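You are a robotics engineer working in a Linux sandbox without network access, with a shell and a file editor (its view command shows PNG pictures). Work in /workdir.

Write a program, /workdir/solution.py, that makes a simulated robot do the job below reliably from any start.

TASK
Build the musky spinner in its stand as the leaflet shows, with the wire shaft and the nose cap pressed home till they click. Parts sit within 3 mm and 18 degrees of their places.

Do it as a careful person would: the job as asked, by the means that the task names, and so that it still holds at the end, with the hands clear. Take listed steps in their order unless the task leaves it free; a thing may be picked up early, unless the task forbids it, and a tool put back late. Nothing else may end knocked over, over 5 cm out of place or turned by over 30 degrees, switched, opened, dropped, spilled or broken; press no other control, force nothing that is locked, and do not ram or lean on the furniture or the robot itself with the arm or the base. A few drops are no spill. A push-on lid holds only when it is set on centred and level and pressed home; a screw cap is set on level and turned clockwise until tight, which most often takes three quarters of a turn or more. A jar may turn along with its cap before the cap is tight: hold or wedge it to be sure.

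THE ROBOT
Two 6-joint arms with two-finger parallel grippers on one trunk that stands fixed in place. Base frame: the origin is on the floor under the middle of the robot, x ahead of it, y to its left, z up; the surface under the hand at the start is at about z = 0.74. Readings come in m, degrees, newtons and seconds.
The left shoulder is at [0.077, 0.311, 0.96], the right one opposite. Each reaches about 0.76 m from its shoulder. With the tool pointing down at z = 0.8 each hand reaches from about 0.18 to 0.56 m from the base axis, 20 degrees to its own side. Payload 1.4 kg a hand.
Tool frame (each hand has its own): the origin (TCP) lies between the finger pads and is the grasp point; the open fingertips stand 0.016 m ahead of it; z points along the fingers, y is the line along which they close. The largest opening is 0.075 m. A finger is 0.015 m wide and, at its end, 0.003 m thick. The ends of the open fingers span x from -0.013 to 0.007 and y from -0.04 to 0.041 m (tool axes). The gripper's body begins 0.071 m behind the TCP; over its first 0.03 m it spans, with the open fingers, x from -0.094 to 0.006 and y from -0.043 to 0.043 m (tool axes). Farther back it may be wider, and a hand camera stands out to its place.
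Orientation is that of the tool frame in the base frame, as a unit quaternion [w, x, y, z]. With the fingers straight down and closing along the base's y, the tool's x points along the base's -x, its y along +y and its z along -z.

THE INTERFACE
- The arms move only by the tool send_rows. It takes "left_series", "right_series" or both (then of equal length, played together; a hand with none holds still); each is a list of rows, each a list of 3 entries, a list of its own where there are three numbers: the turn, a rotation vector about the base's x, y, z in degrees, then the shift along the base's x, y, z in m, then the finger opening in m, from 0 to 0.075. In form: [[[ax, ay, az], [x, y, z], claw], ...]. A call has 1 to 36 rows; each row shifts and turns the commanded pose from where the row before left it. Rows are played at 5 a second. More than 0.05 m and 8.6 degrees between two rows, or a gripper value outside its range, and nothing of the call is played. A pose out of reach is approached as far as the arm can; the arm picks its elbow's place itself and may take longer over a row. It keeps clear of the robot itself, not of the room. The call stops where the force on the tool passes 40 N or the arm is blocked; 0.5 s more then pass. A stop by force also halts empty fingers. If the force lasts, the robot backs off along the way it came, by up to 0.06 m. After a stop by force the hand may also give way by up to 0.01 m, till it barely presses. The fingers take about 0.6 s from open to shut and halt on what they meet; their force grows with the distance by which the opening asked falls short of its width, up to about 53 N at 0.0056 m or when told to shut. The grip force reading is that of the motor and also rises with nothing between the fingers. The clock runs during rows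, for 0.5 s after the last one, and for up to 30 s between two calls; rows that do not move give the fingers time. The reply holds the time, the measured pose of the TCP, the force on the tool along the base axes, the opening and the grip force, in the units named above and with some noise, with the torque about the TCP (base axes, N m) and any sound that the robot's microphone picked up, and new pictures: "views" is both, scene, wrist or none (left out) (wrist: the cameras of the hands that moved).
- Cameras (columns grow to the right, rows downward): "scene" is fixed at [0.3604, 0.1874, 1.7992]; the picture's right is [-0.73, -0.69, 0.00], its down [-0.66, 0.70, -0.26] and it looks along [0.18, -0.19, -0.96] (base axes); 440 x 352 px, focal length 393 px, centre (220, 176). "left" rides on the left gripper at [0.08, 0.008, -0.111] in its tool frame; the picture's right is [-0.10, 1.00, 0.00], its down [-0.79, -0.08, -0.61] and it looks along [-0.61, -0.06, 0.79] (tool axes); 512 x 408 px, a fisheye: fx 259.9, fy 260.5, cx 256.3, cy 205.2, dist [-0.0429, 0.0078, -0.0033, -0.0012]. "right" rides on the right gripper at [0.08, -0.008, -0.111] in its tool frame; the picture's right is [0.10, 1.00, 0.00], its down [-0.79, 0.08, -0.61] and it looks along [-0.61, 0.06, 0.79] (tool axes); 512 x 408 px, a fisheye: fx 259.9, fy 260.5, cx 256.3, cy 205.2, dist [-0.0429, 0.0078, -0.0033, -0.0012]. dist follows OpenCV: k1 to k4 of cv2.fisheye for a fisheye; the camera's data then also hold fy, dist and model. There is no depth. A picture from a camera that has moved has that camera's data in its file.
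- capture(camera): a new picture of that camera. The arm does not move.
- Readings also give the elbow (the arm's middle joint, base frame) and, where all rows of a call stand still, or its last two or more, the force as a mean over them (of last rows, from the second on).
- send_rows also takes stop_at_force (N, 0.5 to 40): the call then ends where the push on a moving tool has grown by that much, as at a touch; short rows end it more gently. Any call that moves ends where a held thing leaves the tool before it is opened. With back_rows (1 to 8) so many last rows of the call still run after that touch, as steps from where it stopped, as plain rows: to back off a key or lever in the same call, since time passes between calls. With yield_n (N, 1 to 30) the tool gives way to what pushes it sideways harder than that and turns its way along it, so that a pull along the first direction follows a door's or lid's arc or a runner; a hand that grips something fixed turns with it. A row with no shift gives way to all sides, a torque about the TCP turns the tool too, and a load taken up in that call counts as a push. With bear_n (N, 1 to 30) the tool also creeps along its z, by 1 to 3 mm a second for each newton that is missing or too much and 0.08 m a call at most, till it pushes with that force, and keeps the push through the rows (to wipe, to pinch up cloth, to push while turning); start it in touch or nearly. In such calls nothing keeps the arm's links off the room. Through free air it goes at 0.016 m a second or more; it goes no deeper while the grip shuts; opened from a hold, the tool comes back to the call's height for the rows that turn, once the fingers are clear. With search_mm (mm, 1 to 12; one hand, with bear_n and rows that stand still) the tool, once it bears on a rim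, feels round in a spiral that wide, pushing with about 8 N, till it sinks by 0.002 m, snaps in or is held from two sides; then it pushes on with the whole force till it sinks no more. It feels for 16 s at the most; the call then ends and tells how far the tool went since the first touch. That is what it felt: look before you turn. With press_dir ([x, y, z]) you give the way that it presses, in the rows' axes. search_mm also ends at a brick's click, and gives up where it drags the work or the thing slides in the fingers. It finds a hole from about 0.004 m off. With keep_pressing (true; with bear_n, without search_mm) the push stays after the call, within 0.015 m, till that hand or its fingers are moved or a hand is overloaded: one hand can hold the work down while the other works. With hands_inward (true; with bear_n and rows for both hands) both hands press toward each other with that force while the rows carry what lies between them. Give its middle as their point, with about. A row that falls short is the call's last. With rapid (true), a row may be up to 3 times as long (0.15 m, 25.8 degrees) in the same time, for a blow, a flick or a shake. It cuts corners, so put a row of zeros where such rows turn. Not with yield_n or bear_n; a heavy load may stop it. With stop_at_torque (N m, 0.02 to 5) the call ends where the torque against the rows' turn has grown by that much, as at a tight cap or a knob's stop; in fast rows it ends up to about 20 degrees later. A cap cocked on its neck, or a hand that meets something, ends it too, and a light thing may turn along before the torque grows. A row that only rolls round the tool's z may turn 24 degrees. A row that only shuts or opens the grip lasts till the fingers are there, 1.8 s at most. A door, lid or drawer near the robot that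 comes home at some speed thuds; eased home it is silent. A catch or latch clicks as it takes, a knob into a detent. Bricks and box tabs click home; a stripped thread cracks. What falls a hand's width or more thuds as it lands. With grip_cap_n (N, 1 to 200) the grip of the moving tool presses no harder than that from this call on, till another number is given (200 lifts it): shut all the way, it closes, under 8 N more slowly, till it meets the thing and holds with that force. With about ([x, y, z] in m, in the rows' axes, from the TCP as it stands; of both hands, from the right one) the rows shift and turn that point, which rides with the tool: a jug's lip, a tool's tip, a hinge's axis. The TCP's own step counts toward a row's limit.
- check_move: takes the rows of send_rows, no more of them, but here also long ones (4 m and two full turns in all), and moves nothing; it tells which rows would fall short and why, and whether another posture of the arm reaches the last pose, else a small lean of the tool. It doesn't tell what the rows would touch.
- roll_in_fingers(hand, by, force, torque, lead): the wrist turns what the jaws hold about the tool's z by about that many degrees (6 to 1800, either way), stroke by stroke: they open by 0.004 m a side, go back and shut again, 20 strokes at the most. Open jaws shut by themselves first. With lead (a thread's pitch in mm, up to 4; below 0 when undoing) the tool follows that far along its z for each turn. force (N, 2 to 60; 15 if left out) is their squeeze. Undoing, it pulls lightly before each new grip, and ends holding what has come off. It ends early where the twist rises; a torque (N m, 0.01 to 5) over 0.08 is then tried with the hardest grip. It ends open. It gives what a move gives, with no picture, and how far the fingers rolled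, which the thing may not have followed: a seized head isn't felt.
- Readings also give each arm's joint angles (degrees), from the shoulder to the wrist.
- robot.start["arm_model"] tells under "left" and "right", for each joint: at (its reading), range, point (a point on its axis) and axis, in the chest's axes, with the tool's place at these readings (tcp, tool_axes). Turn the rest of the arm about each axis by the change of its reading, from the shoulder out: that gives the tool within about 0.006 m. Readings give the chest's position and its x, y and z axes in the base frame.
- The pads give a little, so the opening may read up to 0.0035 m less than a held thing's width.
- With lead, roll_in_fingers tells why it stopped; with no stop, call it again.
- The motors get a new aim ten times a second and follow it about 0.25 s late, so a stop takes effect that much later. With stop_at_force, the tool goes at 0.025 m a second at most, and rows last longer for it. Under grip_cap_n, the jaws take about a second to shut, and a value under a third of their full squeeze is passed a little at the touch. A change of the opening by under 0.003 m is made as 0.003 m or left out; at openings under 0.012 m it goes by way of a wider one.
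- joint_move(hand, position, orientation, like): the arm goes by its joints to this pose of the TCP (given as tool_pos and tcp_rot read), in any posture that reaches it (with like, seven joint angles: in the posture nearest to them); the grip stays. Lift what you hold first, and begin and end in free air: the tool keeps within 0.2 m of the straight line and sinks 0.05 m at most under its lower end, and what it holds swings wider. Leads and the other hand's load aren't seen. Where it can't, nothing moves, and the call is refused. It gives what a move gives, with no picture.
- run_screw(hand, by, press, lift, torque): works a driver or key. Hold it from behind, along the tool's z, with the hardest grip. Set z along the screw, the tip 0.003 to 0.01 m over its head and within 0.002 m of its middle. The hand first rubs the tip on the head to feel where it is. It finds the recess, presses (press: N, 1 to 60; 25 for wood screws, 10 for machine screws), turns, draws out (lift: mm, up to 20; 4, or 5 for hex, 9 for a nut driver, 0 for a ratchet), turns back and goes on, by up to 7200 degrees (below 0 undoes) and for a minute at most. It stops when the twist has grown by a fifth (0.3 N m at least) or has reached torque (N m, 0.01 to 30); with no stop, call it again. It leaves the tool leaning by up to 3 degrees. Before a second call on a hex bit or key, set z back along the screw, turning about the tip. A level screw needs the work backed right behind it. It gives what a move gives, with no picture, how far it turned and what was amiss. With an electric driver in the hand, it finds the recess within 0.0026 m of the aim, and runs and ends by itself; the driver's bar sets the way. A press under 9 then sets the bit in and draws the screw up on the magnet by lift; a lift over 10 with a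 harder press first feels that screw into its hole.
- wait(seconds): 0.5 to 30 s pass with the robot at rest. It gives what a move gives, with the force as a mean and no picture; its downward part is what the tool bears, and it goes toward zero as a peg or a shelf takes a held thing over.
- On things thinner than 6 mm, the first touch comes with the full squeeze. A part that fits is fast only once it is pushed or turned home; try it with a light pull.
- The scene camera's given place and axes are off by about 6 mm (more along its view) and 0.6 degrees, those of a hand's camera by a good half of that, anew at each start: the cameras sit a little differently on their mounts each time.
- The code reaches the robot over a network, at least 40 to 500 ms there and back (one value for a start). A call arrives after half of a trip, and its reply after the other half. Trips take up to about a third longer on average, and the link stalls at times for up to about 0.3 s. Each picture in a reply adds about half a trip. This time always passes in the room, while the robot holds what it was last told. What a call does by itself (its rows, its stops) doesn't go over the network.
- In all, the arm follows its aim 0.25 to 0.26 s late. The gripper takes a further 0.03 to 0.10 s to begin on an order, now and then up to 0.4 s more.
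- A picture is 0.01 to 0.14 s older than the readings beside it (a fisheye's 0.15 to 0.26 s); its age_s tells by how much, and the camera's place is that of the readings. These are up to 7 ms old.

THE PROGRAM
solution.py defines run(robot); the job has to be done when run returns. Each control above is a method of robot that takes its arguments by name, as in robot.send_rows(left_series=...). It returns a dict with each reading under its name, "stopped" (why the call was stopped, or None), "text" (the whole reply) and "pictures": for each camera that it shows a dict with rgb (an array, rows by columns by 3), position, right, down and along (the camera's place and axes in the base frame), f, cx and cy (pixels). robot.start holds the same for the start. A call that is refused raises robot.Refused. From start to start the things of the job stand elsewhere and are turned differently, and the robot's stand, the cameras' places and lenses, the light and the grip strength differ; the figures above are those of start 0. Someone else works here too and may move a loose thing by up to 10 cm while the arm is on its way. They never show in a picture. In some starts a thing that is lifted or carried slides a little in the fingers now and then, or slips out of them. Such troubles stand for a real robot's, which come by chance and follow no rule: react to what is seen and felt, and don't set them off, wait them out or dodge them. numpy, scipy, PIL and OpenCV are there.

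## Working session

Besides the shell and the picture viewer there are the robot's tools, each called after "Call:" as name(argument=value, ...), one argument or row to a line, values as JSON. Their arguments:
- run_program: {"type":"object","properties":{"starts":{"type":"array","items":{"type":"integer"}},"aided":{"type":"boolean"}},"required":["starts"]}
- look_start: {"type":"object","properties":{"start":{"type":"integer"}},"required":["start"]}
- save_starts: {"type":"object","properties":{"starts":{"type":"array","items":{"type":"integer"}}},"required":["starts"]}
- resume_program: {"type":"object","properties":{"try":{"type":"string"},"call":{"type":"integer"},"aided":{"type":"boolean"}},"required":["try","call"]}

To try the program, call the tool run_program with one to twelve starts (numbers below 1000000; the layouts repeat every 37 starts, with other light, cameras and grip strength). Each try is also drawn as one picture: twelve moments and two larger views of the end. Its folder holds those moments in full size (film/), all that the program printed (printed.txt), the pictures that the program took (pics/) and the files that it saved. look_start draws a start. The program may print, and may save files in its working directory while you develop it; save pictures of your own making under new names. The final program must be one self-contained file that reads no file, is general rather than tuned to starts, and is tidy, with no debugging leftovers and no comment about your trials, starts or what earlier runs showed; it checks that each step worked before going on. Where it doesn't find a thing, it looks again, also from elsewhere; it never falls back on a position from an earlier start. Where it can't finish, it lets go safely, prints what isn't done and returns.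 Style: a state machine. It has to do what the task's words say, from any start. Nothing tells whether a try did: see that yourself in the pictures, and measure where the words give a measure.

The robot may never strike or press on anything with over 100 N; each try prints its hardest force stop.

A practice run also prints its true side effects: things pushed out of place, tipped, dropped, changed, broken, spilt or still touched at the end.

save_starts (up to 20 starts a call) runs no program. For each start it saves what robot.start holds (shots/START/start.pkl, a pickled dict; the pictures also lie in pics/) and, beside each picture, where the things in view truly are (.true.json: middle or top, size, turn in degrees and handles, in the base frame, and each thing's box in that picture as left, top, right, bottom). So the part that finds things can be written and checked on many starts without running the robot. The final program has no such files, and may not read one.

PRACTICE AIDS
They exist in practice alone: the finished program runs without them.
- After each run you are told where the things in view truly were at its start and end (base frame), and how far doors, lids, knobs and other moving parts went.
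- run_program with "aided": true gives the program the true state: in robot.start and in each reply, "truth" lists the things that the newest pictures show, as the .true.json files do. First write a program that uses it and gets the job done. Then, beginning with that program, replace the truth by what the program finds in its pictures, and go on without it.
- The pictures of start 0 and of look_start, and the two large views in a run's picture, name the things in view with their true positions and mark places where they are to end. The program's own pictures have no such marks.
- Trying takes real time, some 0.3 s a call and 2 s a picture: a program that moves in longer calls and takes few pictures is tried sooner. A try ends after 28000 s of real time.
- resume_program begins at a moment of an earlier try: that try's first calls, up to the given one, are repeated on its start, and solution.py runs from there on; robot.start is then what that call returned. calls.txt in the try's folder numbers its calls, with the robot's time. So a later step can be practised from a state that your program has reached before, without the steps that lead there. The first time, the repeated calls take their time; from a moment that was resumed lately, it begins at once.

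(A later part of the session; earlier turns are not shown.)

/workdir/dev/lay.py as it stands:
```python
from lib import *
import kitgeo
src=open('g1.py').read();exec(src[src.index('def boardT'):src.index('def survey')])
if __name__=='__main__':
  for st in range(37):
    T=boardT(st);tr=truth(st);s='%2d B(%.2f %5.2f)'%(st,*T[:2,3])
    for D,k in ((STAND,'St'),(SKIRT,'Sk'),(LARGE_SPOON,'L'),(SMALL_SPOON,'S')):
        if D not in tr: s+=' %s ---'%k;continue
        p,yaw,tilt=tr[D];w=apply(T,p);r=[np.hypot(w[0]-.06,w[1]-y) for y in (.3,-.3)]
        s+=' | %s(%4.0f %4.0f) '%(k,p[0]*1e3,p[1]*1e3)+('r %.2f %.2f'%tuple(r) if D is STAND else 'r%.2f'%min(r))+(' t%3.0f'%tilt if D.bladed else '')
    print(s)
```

```bash
cd /workdir && cat src/f_*.py
```

```text
# ---------------------------------------------------------------- how to hold a part and where to put it

STANDOFF, LIFT, EASE = 30 * MM, 36 * MM, 4 * MM
MOST_ATTEMPTS = 12
ON_FACE = 118
TANG = 18.5 * MM
TIP = STAND.height + WIRE_LENGTH


def seat_height(design):
    """The height of a part's foot over the stand's foot, once it is built in."""
    if design is NOSE:
        return TIP - 10.5 * MM
    return STAND.height + sum(d.height for d in LEAFLET[:LEAFLET.index(design)])


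def entry_height(design):
    """The height of a part's foot when it begins to enter."""
    return STAND.height + TANG if design is SHAFT else TIP


def hover_height(design):
    """The height of a part's foot at which all of it is well above what it goes onto."""
    return (STAND.height if design is SHAFT else TIP) - design.points[:, 2].min() + 16 * MM


def release_height(design, held):
    """How far down a part can be carried before the wire's tip comes near the palm."""
    seat = seat_height(design) + (0 if design in PRESSED else 2.5 * MM)
    along = np.arange(0, TIP - seat, 2 * MM)
    near = PALM.distance(apply(held, along[:, None] * UP)) < 6 * MM
    return TIP - along[near.argmax()] if near.any() and design is not SHAFT else seat


class Grasp:
    """A way for one hand to take a part: the tool's axes R, and the point of the part that the pads meet.

    normal: that of the blade, if one is pinched. held: the part's pose in the tool's frame once it is gripped."""

    def __init__(self, hand, R, part, point, width, normal=None):
        self.hand, self.point, self.width, self.normal = hand, point, width, normal
        self.opening = width + (13 if normal is None else 17) * MM
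        T = pose(apply(part, point) - R @ PAD, R)
        tips = apply(T, [(x, y * (self.opening / 2 + 0.002), 0.0137) for x in (-0.0045, 0.007) for y in (-1, 1)])
        self.short = max(0, (ground(tips) + 0.8 * MM - tips[:, 2]).max() / -R[2, 2])
        self.T = backed(T, self.short)
        self.approach = inverse(part) @ self.T
        self.held = self.closed(inverse(self.approach))
        self.q = self.cost = None

    def closed(self, held):
        """Where the closing fingers take a part that lies like this between them."""
        point, R = apply(held, self.point), np.eye(3)
        if self.normal is not None:
            normal = held[:3, :3] @ self.normal
            R = turn_onto(normal * np.sign(normal[1]), [0, 1, 0])
        return pose(point * [1, 0, 1], R) @ pose(-point) @ held


def body_grasps(hand, design, part, rolls):
    """Grasps across a part's bore, each with a cost."""
    for azimuth, (rank, lean), roll in itertools.product(range(0, 360, 10), enumerate(design.leans), rolls):
        R = part[:3, :3] @ tool_axes(azimuth * DEG, lean * DEG, roll * DEG)
        if R[2, 2] < -0.42 and abs(R[2, 1]) < 0.4:
            cost = 3 * abs(R[2, 1]) + (0.25 * rank if part[2, 2] > 0.7 else abs(lean - 85) / 30)
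            yield cost, Grasp(hand, R, part, UP * design.pinch_height, design.width)


def blade_grasps(hand, design, part):
    """Grasps of a blade of a lying spoon by its faces, each with a cost."""
    for blade in design.pieces[1:]:
        middle = blade.points.mean(0)
        along, _, normal = np.linalg.svd(blade.points - middle)[2]
        heading = yaw_of(part[:3, :3] @ normal)
        for turn, pitch, roll in itertools.product(range(0, 360, 15), (0, 15, 28, 38, 46, 52, 58),
                                                   (0, -15, 15, -30, 30, -45, 45, 180)):
            R = tool_axes(heading + turn * DEG, pitch * DEG, roll * DEG)
            askew = math.acos(min(1, abs(R[:, 1] @ part[:3, :3] @ normal))) / DEG
            if askew < 40 and (roll < 180 or pitch < 40) and (pitch or not roll):
                for shift in (0, -0.007, 0.007):
                    yield (1 + (askew / 15) ** 2 + abs(shift) / 0.01 + pitch / 60,
                           Grasp(hand, R, part, middle + shift * along + 2 * MM * part[2, :3], 1.5 * MM, normal))


def ways_to_rest(design, R):
    """How a part that is turned like R may be laid on level ground, each way with a cost.

    That is the nearest of its rests; a spoon that lies on its face had better be rolled onto its edges."""
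    def nearest(rests):
        turns = [tilted(0, tilt, spin) for tilt, spin in rests]
        turns = [yawed(math.atan2(M[1, 0] - M[0, 1], M[0, 0] + M[1, 1])) @ L for L in turns for M in [R @ L.T]]
        return max(turns, key=lambda L: np.sum(L * R))

    level = nearest(itertools.product(design.rests, range(0, 360, 180 if design.bladed else 5)))
    face = nearest([(ON_FACE, 90), (ON_FACE, 270)])
    if design.bladed and np.sum(face * R) > np.sum(level * R):
        return [(0, nearest([(max(design.rests), spin)])) for spin in (0, 180)] + [(2, face)]
    return [(0, level)]


class Planner:
    """Chooses grasps and places that the arms can reach without touching anything."""

    def __init__(self, bench):
        self.bench = bench
        self.spoon_yaw, self.used, self.attempts = None, [], []

    def note_attempt(self, design, grasp):
        self.attempts.append((design, grasp.T))
        if sum(d is design for d, _ in self.attempts) > MOST_ATTEMPTS:
            raise Trouble(f'the {design.name} has been taken up too often')

    def repeats(self, design, grasp):
        """How often much the same grasp has been tried."""
        return sum(d is design and np.linalg.norm(difference(T, grasp.T) / np.repeat([0.015, 0.5], 3)) < 1
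                   for d, T in self.attempts)

    def grasps(self, design, part, suits=None):
        """Clear grasps of a part at that pose, the best first.

        suits gives a further cost for building the part in, or None; without it any grasp will do."""
        options = []
        for hand in self.bench.hands:
            if hand.span(part[:3, 3]) < 0.78:
                options += body_grasps(hand, design, part, (0,) if suits else (0, 180))
                if not suits and design.bladed and part[2, 2] < 0.7:
                    options += blade_grasps(hand, design, part)
        queue = [(cost + self.repeats(design, grasp), k, grasp) for k, (cost, grasp) in enumerate(options)
                 if grasp.short < 2.6 * MM and grasp.hand.span(apply(grasp.T, [-0.044, 0, -0.167])) < 0.63]
        heapq.heapify(queue)
        itself = [skin_of(self.bench.things[design].pieces, part)]
        room = functools.cache(lambda hand, opening: self.bench.room(hand, opening, [design], alone=True, extra=itself))
        while queue:
            cost, k, grasp = heapq.heappop(queue)
            if grasp.cost is not None:
                yield grasp
                continue
            reached = grasp.q is not None
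            further = (suits(grasp) if suits else 0) if reached else self.reach(grasp, room(grasp.hand, grasp.opening))
            if further is not None:
                grasp.cost = cost + further if reached else None
                heapq.heappush(queue, (cost + further, k, grasp))

    @staticmethod
    def reach(grasp, room):
        """Sets the joint angles just short of a grasp; gives a cost for posture and narrow gaps, or None."""
        hand, q = grasp.hand, grasp.hand.solve(grasp.T)
        if q is None or min(room.of_tool(backed(grasp.T, s), EASE) for s in (0.008, 0.018)) < 4.5 * MM:
            return None
        ready = hand.solve(backed(grasp.T, STANDOFF), q)
        if ready is None or hand.solve(shifted(grasp.T, LIFT * UP), q) is None:
            return None
        gaps = np.array([room.of_arm(q, EASE), room.of_arm(ready)]) / MM
        if gaps[0] < 4.5 or gaps[1] < 8:
            return None
        grasp.q = ready
        return hand.chain.strain(q) + 0.5 * q[1] ** 2 + np.maximum(0, [9, 16] - gaps) @ [0.25, 0.12]

    # -- at the stand

    def yaws(self, design):
        """The turns about the wire that suit a part, each with a cost: the spoons hang in line, left to right."""
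        if design is LARGE_SPOON:
            return [((side + off) * DEG, abs(off) / 20) for side in (90, -90) for off in (0, -6, 6, -12, 12)]
        if design is SMALL_SPOON:
            along = math.pi / 2 if self.spoon_yaw is None else self.spoon_yaw
            return [(along + side + off * DEG, abs(off) / 4) for side in (0, math.pi) for off in (0, -5, 5)]
        return [(a * DEG, 0) for a in range(0, 360, 10)]

    def turn_at_stand(self, design, hand, held):
        """The least cost of building a held part in, and its turn about the wire then; None if it cannot be done."""
        place, lowest = self.bench.things[STAND].p, release_height(design, held)
        options = []
        for yaw, extra in self.yaws(design):
            poses = [pose(place + UP * z, yawed(yaw)) @ inverse(held) for z in (hover_height(design), lowest)]
            swerve = abs(wrap(yaw_of(poses[0][:3, 2] + poses[0][:3, 0]) - hand.bearing(place)))
            if swerve < 80 * DEG:
                options.append((extra + swerve ** 2, yaw, poses))
        room = self.bench.room(hand, design.width + 13 * MM, [design, STAND], alone=True, cargo=False,
                               extra=[STAND.pieces[1].skin + place])
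        turns = []
        for cost, yaw, poses in sorted(options, key=first):
            if turns and (design not in PRESSED or cost > min(turns)[0] - 0.5):
                break
            postures = [hand.solve(T) for T in poses]
            if all(q is not None for q in postures) and room.of_arm(postures[1]) > 8 * MM:
                cost += max(hand.chain.strain(q) for q in postures) + (lowest - seat_height(design)) / 0.1
                turns.append((cost + (0.25 * (32 - hand.strength(postures[1])) if design in PRESSED else 0), yaw))
        return min(turns, default=None)

    def building_grasp(self, design, part):
        """The best grasp with which a part at that pose can be built in, or None."""
        def suits(grasp):
            turn = self.turn_at_stand(design, grasp.hand, grasp.held)
            return turn and turn[0]

        return next(self.grasps(design, part, suits), None)

    def post(self, watcher, point, facing, elevations, swept):
        """Joint angles from which a hand sees a point closely while the other one works there, or None.

        facing: the heading of the working hand. swept: the points that it passes through."""
        room = self.bench.room(watcher, WIDE, alone=True, extra=swept)
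        options = []
        for turn, distance, (rank, elevation), aside in itertools.product(
                range(45, 140, 10), (0.19, 0.215, 0.25, 0.3), enumerate(elevations), (0, -20, 20)):
            cost = abs(turn - 103) / 20 + distance / 0.03 + 0.4 * rank + abs(aside) / 40
            options.append((cost, facing - watcher.side * turn * DEG, distance, elevation * DEG, aside * DEG))
        fingers = gripper(WIDE)
        for _, heading, distance, elevation, aside in sorted(options):
            sight = yawed(heading) @ [math.cos(elevation), 0, -math.sin(elevation)]
            R = tool_axes(heading + aside, (68 if aside else 50) * DEG - elevation)
            T = pose(point - distance * sight - R @ watcher.mount[:3, 3], R)
            rays = unit(apply(inverse(T), point + np.outer([-0.01, 0.01, 0.03], UP)) - watcher.mount[:3, 3])
            if all(np.isinf(f.meets(watcher.mount[:3, 3], rays)).all() for f in fingers) and room.of_tool(T) > 0.014:
                q = watcher.solve(T)
                if q is not None and room.of_arm(q) > 0.014:
                    return q
        return None

    # -- setting things elsewhere

    def awkwardness(self, places):
        """How far places of the stand lie outside the range in which both arms work well."""
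        spans = np.array([hand.span(places) for hand in self.bench.hands])
        return np.maximum(spans - 0.5, 0.4 - spans).max(0)

    def clearance(self, places, *without):
        """The level distance from places to the nearest thing."""
        return cKDTree(self.bench.obstacles(*without)[:, :2]).query(np.asarray(places)[..., :2])[0]

    def stand_place(self):
        """Where the stand should be, preferring places that are free of loose parts."""
        places = np.array([(x, y, 0) for x in range(-112, 100, 8) for y in range(-56, 57, 8)]) * MM
        places = places[self.clearance(places, STAND, SKIRT, LARGE_SPOON, SMALL_SPOON) > 0.066]
        cost = (self.awkwardness(places) + 0.025 * (self.clearance(places, STAND) < 0.07)
                + 0.05 * np.linalg.norm(places - self.bench.things[STAND].p, axis=1))
        return places[cost.argmin()]

    def free_places(self, design, near, hands, reserved=None):
        """Roomy places on the board within easy reach, the best first; those tried before count less."""
        places = np.array([(x, y, 0) for x in range(-135, 136, 15) for y in range(-240, 241, 15)]) * MM
        gaps = self.clearance(places, design)
        if reserved is not None:
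            gaps = np.minimum(gaps, np.linalg.norm(places - reserved, axis=1) - 0.06)
        spans = np.min([np.abs(hand.span(places) - 0.42) for hand in hands], 0)
        cost = spans / 0.1 + np.linalg.norm(places - near, axis=1) / 0.5 - np.minimum(gaps, 0.07) / 0.02
        cost += sum(np.linalg.norm(places - place, axis=1) < 0.035 for d, place in self.used if d is design)
        cost[gaps < 0.038] = np.inf
        chosen = []
        while len(chosen) < 6 and np.isfinite(cost.min()):
            chosen.append(places[cost.argmin()])
            cost[np.linalg.norm(places - chosen[-1], axis=1) < 0.04] = np.inf
        return chosen

    def can_set_down(self, design, grasp, T):
        postures = [grasp.hand.solve(T)]
        if postures[0] is None:
            return False
        postures += [grasp.hand.solve(P, postures[0]) for P in (backed(T, STANDOFF), shifted(T, LIFT * UP))]
        room = self.bench.room(grasp.hand, grasp.opening, [design], alone=True, cargo=False)
        return all(q is not None and room.of_arm(q, EASE) > 4.5 * MM for q in postures)

    def shift(self, design, places, build=False):
        """A grasp of a thing, and the tool's pose that sets it down at one of the places.

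        build: it is to lie there so that it can be taken and built in."""
        part = self.bench.things[design].T
        grasps = list(itertools.islice(self.grasps(design, part), 16))
        targets = []
        for (cost, level), (rank, place), turn in itertools.product(ways_to_rest(design, part[:3, :3]),
                                                                    enumerate(places), range(-180, 180, 20)):
            target = resting(design, place, yawed(turn * DEG) @ level)
            outward = min(self.bench.hands, key=lambda hand: hand.span(place)).bearing(place)
            askew = abs(wrap(yaw_of(target[:3, 2]) - outward)) if level[2, 2] < 0.7 else 0
            targets.append((cost + askew + 0.3 * rank + abs(turn) / 200, len(targets), target))
        plans = []
        for _, _, target in sorted(targets):
            grasp = next((g for g in grasps if self.can_set_down(design, g, target @ inverse(g.held))), None)
            if grasp:
                then = self.building_grasp(design, target) if build else grasp
                plans.append((then.cost if then else 99, len(plans), grasp, target))
                if not build or min(plans)[0] < 1.5 + 0.25 * len(plans) or len(plans) == 24:
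                    break
        if plans:
            _, _, grasp, target = min(plans)
            self.used.append((design, middle_of(design, target)))
            return grasp, target @ inverse(grasp.held)
        if not grasps or design is STAND:
            raise Trouble(f'the {design.name} cannot be taken')
        return grasps[0], self.drop_off(design, grasps[0], grasps[0].held)

    def drop_off(self, design, grasp, held):
        """The tool's pose that lets a part go just over a free place, however it sits in the fingers."""
        hand = grasp.hand
        points = np.vstack([hand.hull(grasp.opening), apply(held, design.points)])
        for place, pitch, turn in itertools.product(self.free_places(design, grasp.T[:3, 3], [hand]),
                                                    (40, 20, 0), (0, 40, -40)):
            R = tool_axes(hand.bearing(place) + turn * DEG, pitch * DEG)
            T = pose(place - R @ PAD * [1, 1, 0] + UP * (5 * MM - (points @ R[2]).min()), R)
            if self.can_set_down(design, grasp, T):
                return T
        raise Trouble(f'there is no room to put the {design.name} down')
```

```bash
cd /workdir && cat src/g_*.py; cat dev/hook.py; cat dev/dry.py; cat dev/drun.sh
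```

```text
# ---------------------------------------------------------------- the job

PROBES = np.array([0, 1.8, -1.8, 3.6, -3.6]) * MM
PATIENCE = 8


class Job:
    """The state machine. Each state does one step, checks it and returns the next state.

    survey, find, arrange, then for each part: choose, fetch, offer, align, thread, lower, (press,) release, check;
    then inspect and finish. A thing that stands badly goes from fetch to set_down. Any trouble leads to recover."""

    def __init__(self, robot):
        self.bench = Bench(robot)
        self.planner = Planner(self.bench)
        self.surveyed, self.built, self.setbacks, self.faults = False, [], [], []
        self.part = self.hand = self.grasp = self.target = None
        self.yaw, self.bias, self.probes, self.offers = 0.0, np.zeros(3), 0, 0

    def run(self):
        state = self.survey
        while state:
            state = self.advance(state)

    def advance(self, state):
        try:
            return state()
        except Trouble as trouble:
            print(f'{state.__name__}: {trouble}')
            self.setbacks.append(trouble)
            if state in (self.give_up, self.finish):
                return self.finish if state == self.give_up else self.report
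            return self.recover if len(self.setbacks) < PATIENCE else self.give_up

    @property
    def stand(self):
        return self.bench.things[STAND]

    # -- getting ready

    def survey(self):
        bench = self.bench
        bench.first_look()
        bench.find_board()
        bench.refine_arms((6, 4, 3, 2, 1.5))
        bench.refine_arms((3, 2, 1.5))
        bench.views += bench.scan(ON_BOARD)
        bench.refine_arms((3, 2, 1.5))
        self.surveyed = True
        return self.find

    def reorient(self):
        self.bench.follow_board()
        return self.find

    def find(self):
        for design in list(self.bench.missing):
            self.bench.locate(design)
        self.bench.views = []
        return self.arrange

    def arrange(self):
        """Brings the stand to where both hands work well, and a spoon that could topple out of reach nearer."""
        bench, planner = self.bench, self.planner
        spoon = bench.things.get(LARGE_SPOON)
        place = planner.stand_place()
        if planner.awkwardness(self.stand.p) < max(0.08 if self.built else 0.03, planner.awkwardness(place) + 0.012):
            place = self.stand.p
        if spoon and spoon.T[2, 2] > 0.7 and min(hand.span(spoon.p) for hand in bench.hands) > 0.6:
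            return self.make_way(LARGE_SPOON, place)
        if np.linalg.norm(place - self.stand.p) == 0:
            if not self.built:
                bench.measure(STAND)
            return self.choose
        for design, body in bench.things.items():
            gap = np.linalg.norm((skin_of(body.pieces, body.T) - place)[:, :2], axis=1).min()
            if design is not STAND and gap < 0.066:
                return self.make_way(design, place)
        bench.measure(STAND)
        self.part = STAND
        self.grasp, self.target = planner.shift(STAND, [place])
        return self.fetch

    def make_way(self, design, reserved):
        """Plans to set a loose part at a place that is easy to reach and clear of a reserved one."""
        self.bench.measure(design)
        places = self.planner.free_places(design, self.bench.things[design].p, self.bench.hands, reserved)
        self.part = design
        self.grasp, self.target = self.planner.shift(design, places)
        return self.fetch

    # -- taking a part

    def choose(self):
        bench, planner = self.bench, self.planner
        if len(self.built) == len(LEAFLET):
            return self.inspect
        self.part = design = LEAFLET[len(self.built)]
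        if not bench.seated(design):
            bench.measure(design)
        self.grasp, self.target = planner.building_grasp(design, bench.things[design].T), None
        if self.grasp is None:
            places = planner.free_places(design, bench.things[design].p, bench.hands)
            self.grasp, self.target = planner.shift(design, places, build=True)
        return self.fetch

    def fetch(self):
        bench, design, grasp = self.bench, self.part, self.grasp
        self.hand = hand = grasp.hand
        self.offers = 0
        self.planner.note_attempt(design, grasp)
        part = self.sight(bench.travel(hand, grasp.q, grasp.opening, picture=True))
        try:
            hand.settle(backed(part.T @ grasp.approach, 16 * MM), 2 * MM)
            stretched = hand.shortfall(hand.q) > 2 * MM
            reply = hand.glide(backed(part.T @ grasp.approach, 7 * MM), 0.003, picture=stretched, hold=5 * stretched)
            part = self.sight(reply) if stretched else part
            hand.settle(part.T @ grasp.approach)
        except Trouble:
            hand.glide(backed(hand.T, STANDOFF), 0.004)
            raise
        hand.held = Body(part.pieces, grasp.closed(inverse(hand.T) @ part.T))
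        del bench.things[design]
        hand.grip(0, 20)
        hand.grip(0)
        if not self.holding():
            raise Trouble(f'the {design.name} is not between the fingers')
        start = hand.T
        hand.bear(design.weight)
        hand.glide(shifted(start, 10 * MM * UP), 0.002)
        self.fit_held([hand.view(hand.glide(shifted(start, LIFT * UP), 0.004, picture=True))], [])
        return self.offer if self.target is None else self.set_down

    def sight(self, reply):
        """Fits the part that is to be taken, and corrects the hand's pose by the kit round it."""
        bench, hand, design = self.bench, self.hand, self.part
        view = hand.view(reply)
        part = bench.loosened(design, bench.things[design].T, 0.7 * MM, 1.5 * DEG)
        bench.register(view, 1 * MM, 0.2 * DEG, (4, 3, 2, 1.5), [part], [design])
        if match(part) < 0.4:
            bench.lose(design, part.p)
            raise Trouble(f'the {design.name} is not where it was')
        hand.drift = view.T @ inverse(hand.T @ hand.mount) @ hand.drift
        return part

    def holding(self):
        hand = self.hand
        return hand.claw == 0 and max(0.8 * MM, self.grasp.width - 5 * MM) < hand.opening < self.grasp.width + 5 * MM

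    def fit_held(self, views, others):
        """Fits the held part, which may have slid between the pads or turned about them.

        The first view is the hand's own, which cannot judge depth. From the side, the fingers hide all of a bead,
        and too much of the other small parts to judge their tilt."""
        hand, design, pieces = self.hand, self.part, self.hand.held.pieces
        views = views[:1] if design.tiny else views
        sight, across = unit((PAD - hand.mount[:3, 3]) * [1, 0, 1]), np.array([0.0, 1.0, 0.0])
        axes = hand.T[:3, :3] @ np.column_stack([sight, across, cross(sight, across)])
        others = [Body(b.pieces, b.T, weight=0) for b in others]
        turn = 0.1 * DEG if design.small else 1 * DEG if self.grasp.normal is None else 3 * DEG

        def fitted(T):
            body = Body(pieces, T, [0.7 * MM * (len(views) > 1), 0.3 * MM, 1 * MM, turn, 2 * turn, turn], axes)
            fit(views, [body] + others, (4, 2.5, 2, 1.5))
            return body

        part = fitted(hand.T @ hand.held.T)
        if min(match(part, k) for k in range(len(views))) < 0.6:
            T, pads, steps = part.prior, hand.pads, np.arange(-7, 8)
            moves = [(axes[:, 2] * MM, 0 * UP), (0 * UP, axes[:, 1] * 3 * DEG * (not design.small)),
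                     (axes[:, 0] * MM * (len(views) > 1), 0 * UP)]
            for shift, swing in 2 * [move for move in moves if np.any(move)]:
                poses = [pose(pads + k * shift, rot(k * swing)) @ pose(-pads) @ T for k in steps]
                scores = [sum(support(v, Body(pieces, P), others) for v in views) for P in poses]
                T = poses[np.argmax(scores * (1 - 0.002 * steps ** 2))]
            slid = fitted(T)
            part = slid if match(slid) > match(part) + 0.12 else part
        self.seen = part
        if match(part) < (0.4 if self.target is None else 0.2):
            raise Trouble(f'the {design.name} does not show in the fingers')
        hand.held.T = inverse(hand.T) @ part.T

    def set_down(self):
        bench, hand, design = self.bench, self.hand, self.part
        above = hand.solve(shifted(self.target, LIFT * UP))
        bench.travel(hand, above, speed=0.015, hold=2)
        hand.settle(shifted(self.target, 10 * MM * UP), 3 * MM)
        hand.glide(shifted(self.target, -1 * MM * UP), 0.002, free=False, hold=2)
        hand.bear(0.0)
        self.let_go(hand.T @ hand.held.T)
        hand.glide(backed(hand.T, STANDOFF), 0.004)
        return self.arrange

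    def let_go(self, T):
        """Opens the fingers, and notes that what they held is at T."""
        hand = self.hand
        self.bench.things[self.part] = hand.held
        self.bench.place(self.part, T)
        hand.held, hand.burden = None, 0.0
        hand.grip(self.grasp.opening)

    # -- building it in

    def tool_for(self, height):
        """The tool's pose that puts the held part on the stand's axis with its foot at that height."""
        return self.stand.T @ pose(UP * height + self.bias, yawed(self.yaw)) @ inverse(self.hand.held.T)

    def offset(self):
        """How far the held part's leading end is aside from its way, the height of its foot, and its tilt."""
        T = inverse(self.stand.T) @ self.hand.T @ self.hand.held.T
        lead = apply(T, -UP * TANG * (self.part is SHAFT)) - self.bias
        return math.hypot(*lead[:2]), T[2, 3], angle_between(T[:3, 2], UP)

    def offer(self):
        """One hand brings the part over the stand while the other goes to watch it from the side."""
        bench, hand, design = self.bench, self.hand, self.part
        watcher = bench.other(hand)
        self.bias, self.probes, self.offers, hand.clicked = np.zeros(3), 0, self.offers + 1, False
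        turn = self.planner.turn_at_stand(design, hand, hand.held.T)
        if turn is None:
            raise Trouble(f'the {design.name} cannot be brought to the stand')
        self.yaw = turn[1]
        above, below = (hand.solve(self.tool_for(z)) for z in (hover_height(design), release_height(design, hand.held.T)))
        top, elevations = (STAND.height, (20, 30, 40)) if design is SHAFT else (TIP, (-8, 2, 12))
        T = hand.tool_at(above)
        post = self.planner.post(watcher, self.stand.p + UP * top, yaw_of(T[:3, 2] + T[:3, 0]),
                                 np.roll(elevations, 1 - self.offers),
                                 [hand.cloud(q) for q in np.linspace(above, below, 4)])
        if post is None:
            raise Trouble('there is no place to watch from')
        bench.travel(watcher, post, WIDE)
        bench.travel(hand, above, speed=0.025, hold=2)
        if np.abs(watcher.q - post).max() > 8 * DEG:
            bench.travel(watcher, post, hold=2)
        return self.align

    def observe(self, reaches, reply=None):
        """Fits the stand and the held part to both cameras' pictures, and corrects both hands' poses by that."""
        hand, watcher = self.hand, self.bench.other(self.hand)
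        mine, theirs = hand.view(reply), watcher.view()
        fingers, mine.own, as_read = Body(gripper(hand.opening), hand.T), [], theirs.T
        others = [fingers, Body(hand.held.pieces, hand.T @ hand.held.T, weight=0)]

        def fitted(shift):
            stand = Body(self.stand.pieces, shifted(self.stand.T, shift), [2 * MM, 2 * MM, MM, 0.3 * DEG, 0.3 * DEG, 0])
            theirs.T = as_read
            fit([mine, theirs.loosen([1.2 * MM] * 3 + [0.2 * DEG] * 3)], others + [stand], reaches)
            return min(match(stand, 0), match(stand, 1)), stand, theirs.T

        quality, stand, T = fitted(np.zeros(3))
        if quality < 0.6:
            offsets, theirs.T = grid(8 * MM, 0.5 * MM), as_read
            score = sweep([mine, theirs], [Body(self.stand.pieces, self.stand.T)], offsets, others)
            quality, stand, T = max((quality + 0.05, stand, T), fitted(offsets[score.argmax()]), key=first)
        self.col, theirs.T = stand, T
        if quality < 0.35:
            raise Trouble('the stand does not show where it should')
        correction = self.stand.T @ inverse(stand.T)
        watcher.drift = correction @ T @ inverse(as_read) @ watcher.drift
        self.fit_held([mine, theirs.loosen([0] * 6)], [fingers, stand])
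        hand.drift = correction @ hand.drift

    def align(self):
        """Comes down in stages, correcting at each."""
        hand, entry = self.hand, entry_height(self.part)
        self.observe((7, 5, 3, 2, 1.5))
        for stage, gap in enumerate((12, 7, 4, 4, 4, 4, 4, 4)):
            self.observe((4, 2.5, 2, 1.5), hand.glide(self.tool_for(entry + gap * MM), 0.003, picture=True))
            aside, _, tilt = self.offset()
            if stage and aside < (0.7 + 0.1 * stage) * MM and tilt < (2 + 0.3 * stage) * DEG:
                return self.thread
        raise Trouble(f'the {self.part.name} does not line up')

    def thread(self):
        """Sets the part on; where it stays up, it is tried a little nearer and farther."""
        hand, entry = self.hand, entry_height(self.part)
        depth = unit((hand.T[:3, :3] @ (PAD - hand.mount[:3, 3])) * [1, 1, 0])
        hand.glide(self.tool_for(entry - 6 * MM), 0.0015, free=False, hold=2)
        if self.offset()[1] > entry - 3 * MM:
            hand.stir(1.8 * MM)
        if self.offset()[1] < entry - 2.5 * MM and self.is_on(depth):
            return self.lower
        hand.glide(self.tool_for(entry + 12 * MM), 0.002, hold=2)
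        self.probes += 1
        if self.probes == len(PROBES):
            raise Trouble(f'the {self.part.name} does not go on')
        self.bias = PROBES[self.probes] * depth
        return self.align

    def is_on(self, depth):
        """Whether the part has gone on and not past: a small one is tugged both ways, the others are seen there."""
        hand, entry = self.hand, entry_height(self.part)
        hand.glide(self.tool_for(entry - 9 * MM), 0.0015, free=False, hold=2)
        aside, height, _ = self.offset()
        if height > entry - 5 * MM:
            return False
        if self.part.small:
            ends = [hand.sway(np.outer(steps, depth) * MM) for steps in ((3, 6), (-4, -8, -12), (3, 6))]
            self.tugged = (ends[0] - ends[1]) @ depth
            return (ends[0] - ends[1]) @ depth < (6 if aside < 2.2 * MM else 4.6) * MM
        self.observe((6, 4, 2.5, 2, 1.5))
        return self.offset()[0] < 3 * MM

    def lower(self):
        """Carries the part down. A loose part is held lightly, so that it can follow the wire."""
        hand, design = self.hand, self.part
        height, end = self.offset()[1], release_height(design, hand.held.T)
        if design in PRESSED:
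            hand.glide(self.tool_for(max(end, height - 5 * MM)), 0.002, free=False, hold=1)
            return self.press
        try:
< truncated lines 314-386 >
...ish(self):
        for hand in 2 * self.bench.hands if self.surveyed else []:
            self.bench.park(hand)
        return self.report

    def report(self):
        undone = LEAFLET[len(self.built):]
        if undone:
            print('Not done; still to be built in:', ', '.join(design.name for design in undone))
        elif self.faults:
            print('Built, but not seen in place at the end:', ', '.join(design.name for design in self.faults))
        else:
            print('The spinner is built.')

    # -- when something goes wrong

    def over_stand(self):
        return self.part is not STAND and np.linalg.norm((self.hand.pads - self.stand.p)[:2]) < 0.02

    def recover(self):
        """Gets the working hand clear, and picks the step to go on from."""
        bench, hand = self.bench, self.hand
        if not self.surveyed:
            return self.survey
        if hand is None or hand.held is None:
            return self.reorient if len(self.setbacks) % 2 == 0 else self.find
        hand.play_rows([], hold=2)
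        if not self.holding():
            if self.over_stand():
                return self.release
            self.let_go(hand.T @ hand.held.T)
            hand.relax()
            bench.lose(self.part, hand.pads)
            if hand.pads[2] < 0.07:
                hand.glide(backed(hand.T, STANDOFF), 0.004)
            return self.find
        if self.over_stand():
            rise = hover_height(self.part) + 0.01 - self.offset()[1]
            hand.glide(shifted(hand.T, UP * max(rise, 1 * MM)), 0.003)
        if self.target is not None:
            return self.set_down
        if 0 < self.offers < 3 - self.part.tiny and STAND not in bench.missing:
            bench.measure(STAND)
            return self.offer
        self.target = self.planner.drop_off(self.part, self.grasp, hand.held.T)
        return self.set_down

    def give_up(self):
        """Leaves what is in the hand on the wire if it is there, else on the board."""
        hand = self.hand
        if hand and hand.held:
            if self.over_stand() and self.offset()[1] < entry_height(self.part) - 4 * MM:
                self.release()
            else:
                self.target = self.target if self.part is STAND else self.planner.drop_off(self.part, self.grasp, hand.held.T)
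                self.set_down()
        return self.finish


def run(robot):
    Job(robot).run()


# ======================= development hooks (not part of the final program)
import pickle, time, os, sys, traceback, glob, io
np.set_printoptions(precision=2, suppress=True, linewidth=170)
U6 = np.array([1e3, 1e3, 1e3, 57.3, 57.3, 57.3])
_LOG = open('log.txt', 'w') if os.path.basename(os.getcwd())[:3].isdigit() else sys.stdout
def LOG(*a): print(*a, file=_LOG, flush=True)
class Recorder:
    def __init__(s, robot, n=0):
        s._r = robot; s.start = robot.start; s.Refused = robot.Refused; s.n = n; s.t = robot.start['time']
        s.f = open('rec.pkl', 'wb'); s._put('start', {}, robot.start)
    def _put(s, name, kw, r):
        r2 = dict(r); r2['n'] = s.n; r2['pictures'] = {c: {**p, 'rgb': cv2.imencode('.png', p['rgb'])[1]} for c, p in (r.get('pictures') or {}).items()}
        pickle.dump((name, kw, r2), s.f); s.f.flush(); s.t = r.get('time', s.t); s.last = r
    def __getattr__(s, name):
        f = getattr(s._r, name)
        def call(**kw):
            r = f(**kw); s.n += 1; s._put(name, kw, r)
            for l in r.get('text', '').split('\n'):
                if not l.startswith(('time', 'left_', 'right_', 'chest', 'taken', 'stops so far')) and 'joints allow' not in l and l.strip() and 'picture' not in l: LOG('   [%d] TEXT' % s.n, l.replace('hand out of reach, approached as far as the arm can', 'SHORT')[:170])
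            return r
        return call
_G = globals()
_NAMED = {id(v): k for k, v in list(_G.items()) if isinstance(v, (Design, type)) and getattr(v, '__module__', None) == Design.__module__ or k in ('PEGS',)}
for _d in [STAND] + LEAFLET: _NAMED[id(_d.pieces)] = 'P:' + _NAMED[id(_d)]
class _Pick(pickle.Pickler):
    def persistent_id(s, o):
        if isinstance(o, Recorder) or type(o).__name__ == 'Replay': return 'robot'
        return _NAMED.get(id(o))
def save_job(job, state, path):
    views, job.bench.views = job.bench.views, []
    with open(path, 'wb') as f: _Pick(f).dump((job, state))
    job.bench.views = views
def load_job(path, robot):
    class U(pickle.Unpickler):
        def persistent_load(s, k): return robot if k == 'robot' else _G[k[2:]].pieces if k.startswith('P:') else _G[k]
    return U(open(path, 'rb')).load()
def draw(view,bodies,centre=None,half=50,s=4,gain=1.6,reach=1.5):
    c=view.centre if centre is None else (view.project(centre) if len(centre)==3 else np.array(centre))
    hx,hy=(half,half) if np.isscalar(half) else half
    x0,y0=int(c[0]-hx),int(c[1]-hy)
    M=np.array([[s,0,-(x0-.5)*s-.5],[0,s,-(y0-.5)*s-.5]],float)
    im=cv2.warpAffine((np.clip(view.image*gain/255,0,1)**.8*255).astype(np.uint8),M,(int(2*hx*s),int(2*hy*s)),flags=cv2.INTER_CUBIC)
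    if bodies is not None:
      for o in outlines(view,bodies):
        off,cl=find_edges(view,o,reach)
        for u,d,k in zip(o.uv[o.usable],off,cl):
            p=(M@np.r_[u,1]*16).astype(int);cv2.circle(im,tuple(map(int,p)),14 if s>2 else 9,(0,255,0) if k>.4 and abs(d)<.7 else (255,0,0) if k>.4 else (0,120,255),-1,cv2.LINE_AA,4)
    return np.ascontiguousarray(im[::-1,::-1])
_fit = fit; LAST = []; REC = [None]; STATE = ['']
def fit(views, bodies, *a):
    _fit(views, bodies, *a); LAST[:] = [views, bodies]
def snap(tag, centre, half=50, s=3):
    try:
        views, bodies = LAST; os.makedirs('fits', exist_ok=True)
        if views: cv2.imwrite('fits/%03d_%s.png' % (REC[0].n, tag), np.hstack([draw(v, bodies, centre, half, s) for v in views])[..., ::-1])
    except Exception as e: LOG('snap failed', repr(e))
def wrap_method(cls, name, after):
    if not hasattr(cls, name): return
    f = getattr(cls, name)
    def g(self, *a, **k):
        try: return f(self, *a, **k)
        finally:
            try: after(self, *a, **k)
            except Exception as e: LOG('hook', name, 'failed', repr(e))
    g.__name__ = name; setattr(cls, name, g)
def loose(): return [b for b in LAST[1] if len(b.x)]
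def ms(b): return '/'.join('%.2f(%d)' % (match(b, i), b.seen[i, 0]) for i in range(len(b.seen)))
def _observe(j, *a):
    part, col = j.seen, j.col; T = inverse(j.stand.T) @ j.hand.T @ j.hand.held.T; v = OBS[0]
    LOG('   [%d] obs foot' % REC[0].n, T[:3, 3] * 1e3, 'tilt %.1f' % (j.offset()[2] / DEG), 'part', ms(part), (difference(part.T, part.prior) * U6)[:3], 'col', ms(col), (apply(col.T, UP * T[2, 3]) - apply(col.prior, UP * T[2, 3])) * 1e3,
        'w %.0f %.0fdeg' % (np.linalg.norm(v[1].p - part.p) * 1e3, angle_between(v[1].p - part.p, v[0].p - part.p) / DEG) if a[0][0] > 5 else '')
    LAST[:] = [v, [OBS[1][0], col, part]]; snap('observe', j.hand.pads - UP * (.015 if not j.part.bladed else .02), (42, 50))
wrap_method(Job, 'observe', _observe)
OBS = [None, None]
_fh = Job.fit_held
def fit_held(j, views, others):
    OBS[:] = views, others; before = j.hand.held.T.copy()
    try: _fh(j, views, others)
    finally:
        b = j.seen; d = difference(j.hand.held.T, before) * U6
        if len(views) == 1:
            LOG('   [%d] held' % REC[0].n, ms(b), d, 'opening %.1f' % (j.hand.opening * 1e3)); LAST[:] = [views, [b]]; snap('held', j.hand.pads, 60)
        elif np.abs(d[:3]).max() > 1.5 or np.abs(d[3:]).max() > 3: LOG('   SLID', d)
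Job.fit_held = fit_held
def _check(j):
    b = j.seen[0]; LOG('   [%d] check' % REC[0].n, ms(b), getattr(j, 'off', np.zeros(6)) * U6, 'yaw %.0f' % (yaw_of(b.T[:3, 0]) / DEG)); snap('check', b.p, 60)
wrap_method(Job, 'check', _check)
def _inspect(j):
    for (d, _), b, o in zip(j.built, j.seen, j.offs): LOG('   inspect', d.name, ms(b), None if o is None else o * U6)
    snap('inspect', j.stand.p + UP * .17, (60, 140), 2)
wrap_method(Job, 'inspect', _inspect)
def _measure(b, design, *a): x = loose()[0]; LOG('   [%d] measure' % REC[0].n, design.name, ms(x), x.p * 1e3, 'tilt %.0f' % (angle_between(x.T[:3, 2], UP) / DEG), difference(x.T, x.prior) * U6); snap('measure', middle_of(design, x.T), 55)
wrap_method(Bench, 'measure', _measure)
_search = Bench.search
def search(b, design, views, *a):
    q, x = _search(b, design, views, *a)
    LOG('   [%d] search' % REC[0].n, design.name, '%.2f' % q, len(views), *((middle_of(design, x.T) * 1e3, 'tilt %.0f' % (angle_between(x.T[:3, 2], UP) / DEG)) if x else ()))
    if x: LAST[:] = [b.best_views(views, x.p, 3), [x]]; snap('search_' + design.name.split()[0], middle_of(design, x.T), 40)
    return q, x
Bench.search = search
def _register(b, view, *a, **k):
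    if STATE[0] in ('fetch',) and loose():
        x = loose()[0]; LOG('   [%d] register' % REC[0].n, int(view.matched), (difference(view.T, view.tool @ view.hand.mount) * U6)[:3], 'part', ms(x), (difference(x.T, x.prior) * U6)[:3]); snap('pick', x.p, 70)
wrap_method(Bench, 'register', _register)
def _glide(h, T, *a, **k):
    if VERBOSE: LOG('      [%d] glide miss' % REC[0].n, (apply(h.T, PAD) - apply(T, PAD)) * 1e3, np.degrees(difference(h.T, T)[3:]), 'F', h.force)
wrap_method(Hand, 'glide', _glide)
wrap_method(Job, 'is_on', lambda j, d: LOG('   [%d] is_on' % REC[0].n, 'offset', np.array(j.offset()[:2]) * 1e3, 'tug %.1f' % (getattr(j, 'tugged', 0) * 1e3)))
wrap_method(Hand, 'stir', lambda h, r: LOG('   [%d] STIR' % REC[0].n, r, apply(h.T, PAD) * 1e3))
def _rows(h, *a, **k):
    if STATE[0] == 'press': LOG('      [%d] press' % REC[0].n, apply(h.T, PAD) * 1e3, 'F', h.force, 'lag', np.degrees(h.aim - h.q), 'op %.1f' % (h.opening * 1e3))
wrap_method(Hand, 'play_rows', _rows)
_advance = Job.advance
def advance(job, state):
    R = REC[0]; STATE[0] = state.__name__; g = getattr(job, 'grasp', None)
    LOG('[%d] t=%.0f cpu=%.0f %s %s' % (R.n, R.t, time.process_time(), state.__name__, job.part.name if job.part else ''),
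        '%s lean %.0f cost %.1f q %s' % (g.hand.name + (' SHIFT' if job.target is not None else ''), angle_between(g.held[:3, 2], -UP) / DEG, g.cost, np.degrees(g.q).round()) if state.__name__ == 'fetch' else '')
    for k in ('seen', 'col'): job.__dict__.pop(k, None)
    if isinstance(R, Recorder): os.makedirs('states', exist_ok=True); save_job(job, state.__name__, 'states/%03d_%s.pkl' % (R.n, state.__name__))
    if STOP and STOP(job, state): return None
    n = len(job.setbacks); nxt = _advance(job, state)
    if len(job.setbacks) > n: LOG('   [%d] TROUBLE' % R.n, job.setbacks[-1])
    return nxt
Job.advance = advance
RESUME = None; STOP = None; VERBOSE = False
def run(robot):
    R = REC[0] = Recorder(robot)
    try:
        if RESUME:
            path = sorted(glob.glob('/workdir/runs/%s*/states/%03d_%s*.pkl' % RESUME))[0]; R.n = RESUME[1]
            job, name = load_job(path, R); state = getattr(job, name)
            while state: state = job.advance(state)
        else: Job(R).run()
    except Exception as e: LOG(''.join(l for l in traceback.format_exception(e) if ', in g\n' not in l)[-900:]); print(repr(e))
def _old(h, d):
    if 'frame' not in d: d['frame'] = pose(-d['origin'])
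    h.__dict__.update(d)
Hand.__setstate__ = _old
"""planning-only dry run over the layouts: python dry.py first last"""
import sys,time,io,contextlib
from lay import *
V='-v' in sys.argv
class Fake:
    class Refused(Exception): pass
    def __init__(s,st): s.start=pickle.load(open(f'/workdir/shots/{st}/start.pkl','rb'))
def play_rows(h,aims,hold=0,picture=False,**o):
    if len(aims): h.aim=aims[-1];h.q=h.aim-h.lead(h.aim) if not h.burden else h.aim-h.lead(h.aim-h.lead(h.aim-h.lead(h.q)))
    h.opening=h.claw if h.claw>0 else max(.002,JOB[0].grasp.width-.001);h.clicked=True
    return {}
def drive(h,path,free=True,opening=None,**o): h.claw=h.claw if opening is None else opening;h.q=h.aim=path[-1];h.opening=h.claw if h.claw>0 else h.opening;h.nrows+=len(path);return {}
Hand.play_rows=play_rows;Hand.drive=drive;Hand.bear=lambda h,w:None;Hand.nrows=0
Hand.sway=lambda h,s:h.pads
class DV:
    def __init__(s,h): s.T=h.T@h.mount;s.p=s.T[:3,3]
Hand.view=lambda h,reply=None:DV(h)
Bench.register=lambda b,v,*a,**k:v;Bench.follow_board=lambda b:None
def measure(b,d):
    if len(b.look_at(middle_of(d,b.things[d].T),distances=(0.17,0.21,0.26,0.34),without=[d]))<2: OUT.append('FEWVIEWS')
Bench.measure=measure
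import lib;lib.match=lambda *a:1.0
Bench.find_bore=lambda *a:None;Job.fit_held=lambda *a:None;Job.observe=lambda *a:None
Job.fit_on_stand=lambda j,v,p:[np.zeros(6) for _ in p]
Job.press=lambda j:(OUT.append('F%d/%.0f'%(j.hand.strength(j.hand.q),wrap(yaw_of(j.hand.T[:3,2])-j.hand.bearing(j.stand.p))/DEG)),j.release)[1]
_post=Planner.post
def post(p,w,point,facing,*a):
    q=_post(p,w,point,facing,*a)
    if q is not None:
        c=apply(w.tool_at(q),w.mount[:3,3]);d=np.linalg.norm(c-point);a=abs(wrap(yaw_of(point-c)-facing))/DEG
        if d>.26 or a<70: OUT.append('w%.0f/%.0f'%(d*100,a))
    return q
Planner.post=post
JOB=[None];OUT=[]
def setup(st,seed,topple=False):
    rng=np.random.default_rng(seed);job=JOB[0]=Job(Fake(st));b=job.bench;T=boardT(st);tr=truth(st)
    for h in b.hands:
        h.errors=Hand.USUAL+Hand.SPREAD*rng.normal(size=24)*np.r_[.3,.5,.5,.5,.5,.5,.2,.1,[.5]*16]
        h.frame=pose(-T[:3,3]);h.errors[0]+=0;h.q=np.radians([-12,-5,100,50,90,0])
    for D,(p,yaw,tilt) in tr.items():
        t=0 if tilt<45 or not D.bladed else [a for a in D.rests if a][0]
        if topple and D is LARGE_SPOON and t==0: t=110;p=p+yawed(rng.uniform(0,6.28))@[.025,0,0]
        b.place(D,resting(D,p,yawed(rng.uniform(0,2*math.pi) if D.bladed else 0)@rot([t*DEG,0,0])))
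    job.surveyed=True;return job
if __name__=='__main__':
  a=[x for x in sys.argv[1:] if x[0]!='-'];seed=int(a[1]) if len(a)>1 else 0
  for st in eval(a[0]):
    job=setup(st,st+100*seed,(st+seed)%2);OUT[:]=[];state=job.arrange;t=time.time();n=0
    while state and n<150:
        k=len(job.setbacks);n+=1
        if state==job.fetch:
            g=job.grasp;OUT.append('%s%s%.0f%s'%(''.join(w[0] for w in job.part.name.split()),g.hand.name[0].upper(),angle_between(g.held[:3,2],-UP)/DEG,('*' if g.normal is None else '#') if job.target is not None else '')+('(%.1f)'%g.cost if g.cost>4 else ''))
        name=state.__name__
        with contextlib.redirect_stdout(io.StringIO()): state=job.advance(state)
        if len(job.setbacks)>k: OUT.append('!!%s: %s'%(name,job.setbacks[-1]));break
    print(st,'%.0fs'%(time.time()-t),'r %.2f %.2f'%tuple(h.span(job.stand.p) for h in job.bench.hands),' '.join(OUT),flush=True)
#!/bin/bash
# drun.sh seed [list]: dry run on two processors
cd /workdir/dev; L=${2:-range(37)}
timeout 560 python dry.py "list($L)[0::2]" $1 > /tmp/d0.txt 2>&1 &
timeout 560 python dry.py "list($L)[1::2]" $1 > /tmp/d1.txt 2>&1; wait
cat /tmp/d0.txt /tmp/d1.txt | sort -n -s | sed -E 's/ s[LR]5[07] bw[LR]5[07] frb[LR]50 bb[LR]50 gb[LR]50/ ../; s/ wb[LR]50 srb[LR]50/ ../' | cut -c1-200
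```

```bash
cd /workdir && sed -n 308,392p src/g_job.py; cat dev/ed.py; cat dev/rp.py | head -80; cat lg.sh go.sh
```

```text
        hand, design = self.hand, self.part
        height, end = self.offset()[1], release_height(design, hand.held.T)
        if design in PRESSED:
            hand.glide(self.tool_for(max(end, height - 5 * MM)), 0.002, free=False, hold=1)
            return self.press
        try:
            for stage in np.linspace(height, end, math.ceil(max(height - end, 1e-4) / 0.025) + 1)[1:]:
                hand.glide(self.tool_for(stage), 0.003, hold=1, grip_cap_n=10)
                if self.offset()[1] > stage + 8 * MM:
                    break
        except Trouble as trouble:
            print(f'The {design.name} is let go early: {trouble}')
        return self.release

    def press(self):
        """Pushes straight down, in strokes that grow till the click is heard."""
        hand = self.hand
        for force in (8, 12, 16, 20, 24, 28, 28, 32):
            if force > 20:
                self.observe((4, 2.5, 2, 1.5))
            if hand.stroke(self.tool_for(self.offset()[1]), force) < force and not hand.clicked:
                print(f'The {hand.name} arm has no room to push with {force} N.')
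            if hand.clicked:
                return self.release
        raise Trouble(f'the {self.part.name} has not clicked')

    def release(self):
        hand = self.hand
        self.let_go(self.stand.T @ pose(UP * seat_height(self.part), yawed(self.yaw)))
        away = -unit((hand.T[:3, 2] + hand.T[:3, 0]) * [1, 1, 0]) + 0.3 * UP
        hand.glide(shifted(hand.T, 0.04 * away), 0.005, hold=2)
        return self.check

    def fit_on_stand(self, views, parts):
        """Fits parts, given with their poses, to views of the stand; tells how each differs, or None if unseen."""
        bodies = [Body(d.pieces, T, [1 * MM, 1 * MM, 2.5 * MM, 1 * DEG, 1 * DEG, 6 * DEG * d.bladed]) for d, T in parts]
        stand = Body(self.stand.pieces if len(parts) == 1 else STAND.pieces, self.stand.T,
                     [1 * MM, 1 * MM, 0.5 * MM, 0.2 * DEG, 0.2 * DEG, 0])
        fit([view.loosen([0.7 * MM] * 3 + [0.15 * DEG] * 3) for view in views], bodies + [stand], (5, 3, 2, 1.5))
        self.seen = bodies
        return [difference(inverse(stand.T) @ b.T, inverse(stand.prior) @ b.prior) if match(b) > 0.5 else None
                for b in bodies]

    def check(self):
        """Sees that the part sits in its place, and from then on counts it as a piece of the stand."""
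        bench, design = self.bench, self.part
        T = bench.things[design].T
        off, = self.fit_on_stand([hand.view() for hand in bench.hands], [(design, T)])
        if off is None:
            views = bench.look_at(middle_of(design, T), elevations=(15, 25, 5), without=[design, STAND])
            off, = self.fit_on_stand(views, [(design, T)])
        if off is None:
            bench.lose(design, T[:3, 3])
            raise Trouble(f'the {design.name} is not on the stand')
        self.off = off
        if design in PRESSED and not self.hand.clicked:
            bench.place(design, shifted(T, off[:3]))
            raise Trouble(f'the {design.name} is not pressed home')
        local = inverse(self.stand.T) @ bench.things.pop(design).T @ pose(R=yawed(off[5]))
        self.stand.pieces = self.stand.pieces + [piece.placed(local) for piece in design.pieces]
        if design is LARGE_SPOON:
            self.planner.spoon_yaw = yaw_of(local[:3, 0])
        self.built.append((design, local))
        self.setbacks = []
        return self.choose

    # -- ending

    def inspect(self):
        """Looks at the whole spinner once more; the shaft is hidden by now."""
        parts = [(design, self.stand.T @ local) for design, local in self.built]
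        views = self.bench.look_at(self.stand.p + 0.17 * UP, distances=(0.24, 0.28, 0.33), elevations=(15, 25, 5),
                                   dip=12, without=[STAND])
        self.offs = self.fit_on_stand(views, parts)
        self.faults = [design for (design, _), off in zip(parts, self.offs)
                       if design is not SHAFT and (off is None or abs(off[2]) > 3 * MM)]
        return self.finish

    def finish(self):
        for hand in 2 * self.bench.hands if self.surveyed else []:
            self.bench.park(hand)
        return self.report

    def report(self):
        undone = LEAFLET[len(self.built):]
def sub(f,a,b,n=1):
    f=f if '/' in f else __import__('glob').glob('/workdir/src/%s_*.py'%f)[0]
    s=open(f).read(); assert s.count(a)>=1,(f,a); open(f,'w').write(s.replace(a,b) if n==0 else s.replace(a,b,n))
def between(f,a,b,new):
    f=f if '/' in f else __import__('glob').glob('/workdir/src/%s_*.py'%f)[0]
    s=open(f).read(); i=s.index(a); j=len(s) if b is None else s.index(b,i+1); open(f,'w').write(s[:i]+new+s[j:])
"""offline replay: from rp import *; job,state,R=at('022',100,'align')"""
import sys,glob,pickle,os
exec(compile(''.join(open(f).read() for f in sorted(glob.glob('/workdir/src/[a-y]_*.py')))+open('/workdir/dev/hook.py').read(),'sol','exec'))
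def records(run):
    f=open(glob.glob(f'/workdir/runs/{run}*')[0]+'/rec.pkl','rb');out=[]
    while True:
        try: out.append(pickle.load(f))
        except EOFError: return out
def decode(r):
    r=dict(r);r['pictures']={c:{**p,'rgb':cv2.imdecode(p['rgb'],1)} for c,p in r['pictures'].items()};return r
class Replay:
    class Refused(Exception): pass
    def __init__(s,run,n=0):
        L=records(run);s.start=decode(L[0][2]);s.L={r.get('n',i+1):(a,k,r) for i,(a,k,r) in enumerate(L[1:])};s.n=n;s.t=0
    def __getattr__(s,name):
        if name.startswith('_'): raise AttributeError(name)
        def call(**kw):
            if name=='check_move' and s.L[s.n+1][0]!=name: return {'text':''}
            s.n+=1;assert s.L[s.n][0]==name,(s.n,name,s.L[s.n][0]);return decode(s.L[s.n][2])
        return call
def at(run,n,state=''):
    R=REC[0]=Replay(run,n);job,name=load_job(sorted(glob.glob(f'/workdir/runs/{run}*/states/{n:03d}_{state}*.pkl'))[0],R);STATE[0]=name
    return job,getattr(job,name),R
def snap(*a,**k): pass
def sheet(ims,cols=3,out='/tmp/p.png'):
    h=max(i.shape[0] for i in ims);w=max(i.shape[1] for i in ims);W=np.zeros((h*-(-len(ims)//cols),w*min(cols,len(ims)),3),np.uint8)
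    for k,i in enumerate(ims): W[k//cols*h:k//cols*h+i.shape[0],k%cols*w:k%cols*w+i.shape[1]]=i
    cv2.imwrite(out,W[...,::-1])
def survey_of(run,upto=32):
    L=records(run);R=REC[0]=Replay(run);b=Bench(R);H={h.name:h for h in b.hands};views=[]
    for k,(name,kw,r) in enumerate(L[1:upto+1]):
        r=decode(r)
        if name in ('check_move','wait'): continue
        if name=='capture':
            h=H[kw['camera']];h.robot=type('C',(),{'capture':lambda s,camera:r})();h.find_mount();h.robot=R
        else:
            h=H['left' if 'left_series' in kw else 'right'];h.read(r)
            if r['pictures']: views.append(h.view(r))
    b.views=views[:12];b.find_board();b.refine_arms((6,4,3,2,1.5));b.refine_arms((3,2,1.5));b.views=views;b.refine_arms((3,2,1.5));return b
#!/bin/bash
# lg.sh run : compact log
cut -c1-${2:-190} /workdir/runs/$1*/log.txt | sed 's/  */ /g' | grep -v '^ *[~^]*$'
#!/bin/bash
# go.sh run call state [stop-expression]: build a resuming solution
echo "RESUME=('$1',$2,'$3')" > /tmp/resume.py
[ -n "$4" ] && echo "STOP=lambda job,state: $4" >> /tmp/resume.py
./build.sh dev/hook.py /tmp/resume.py
```

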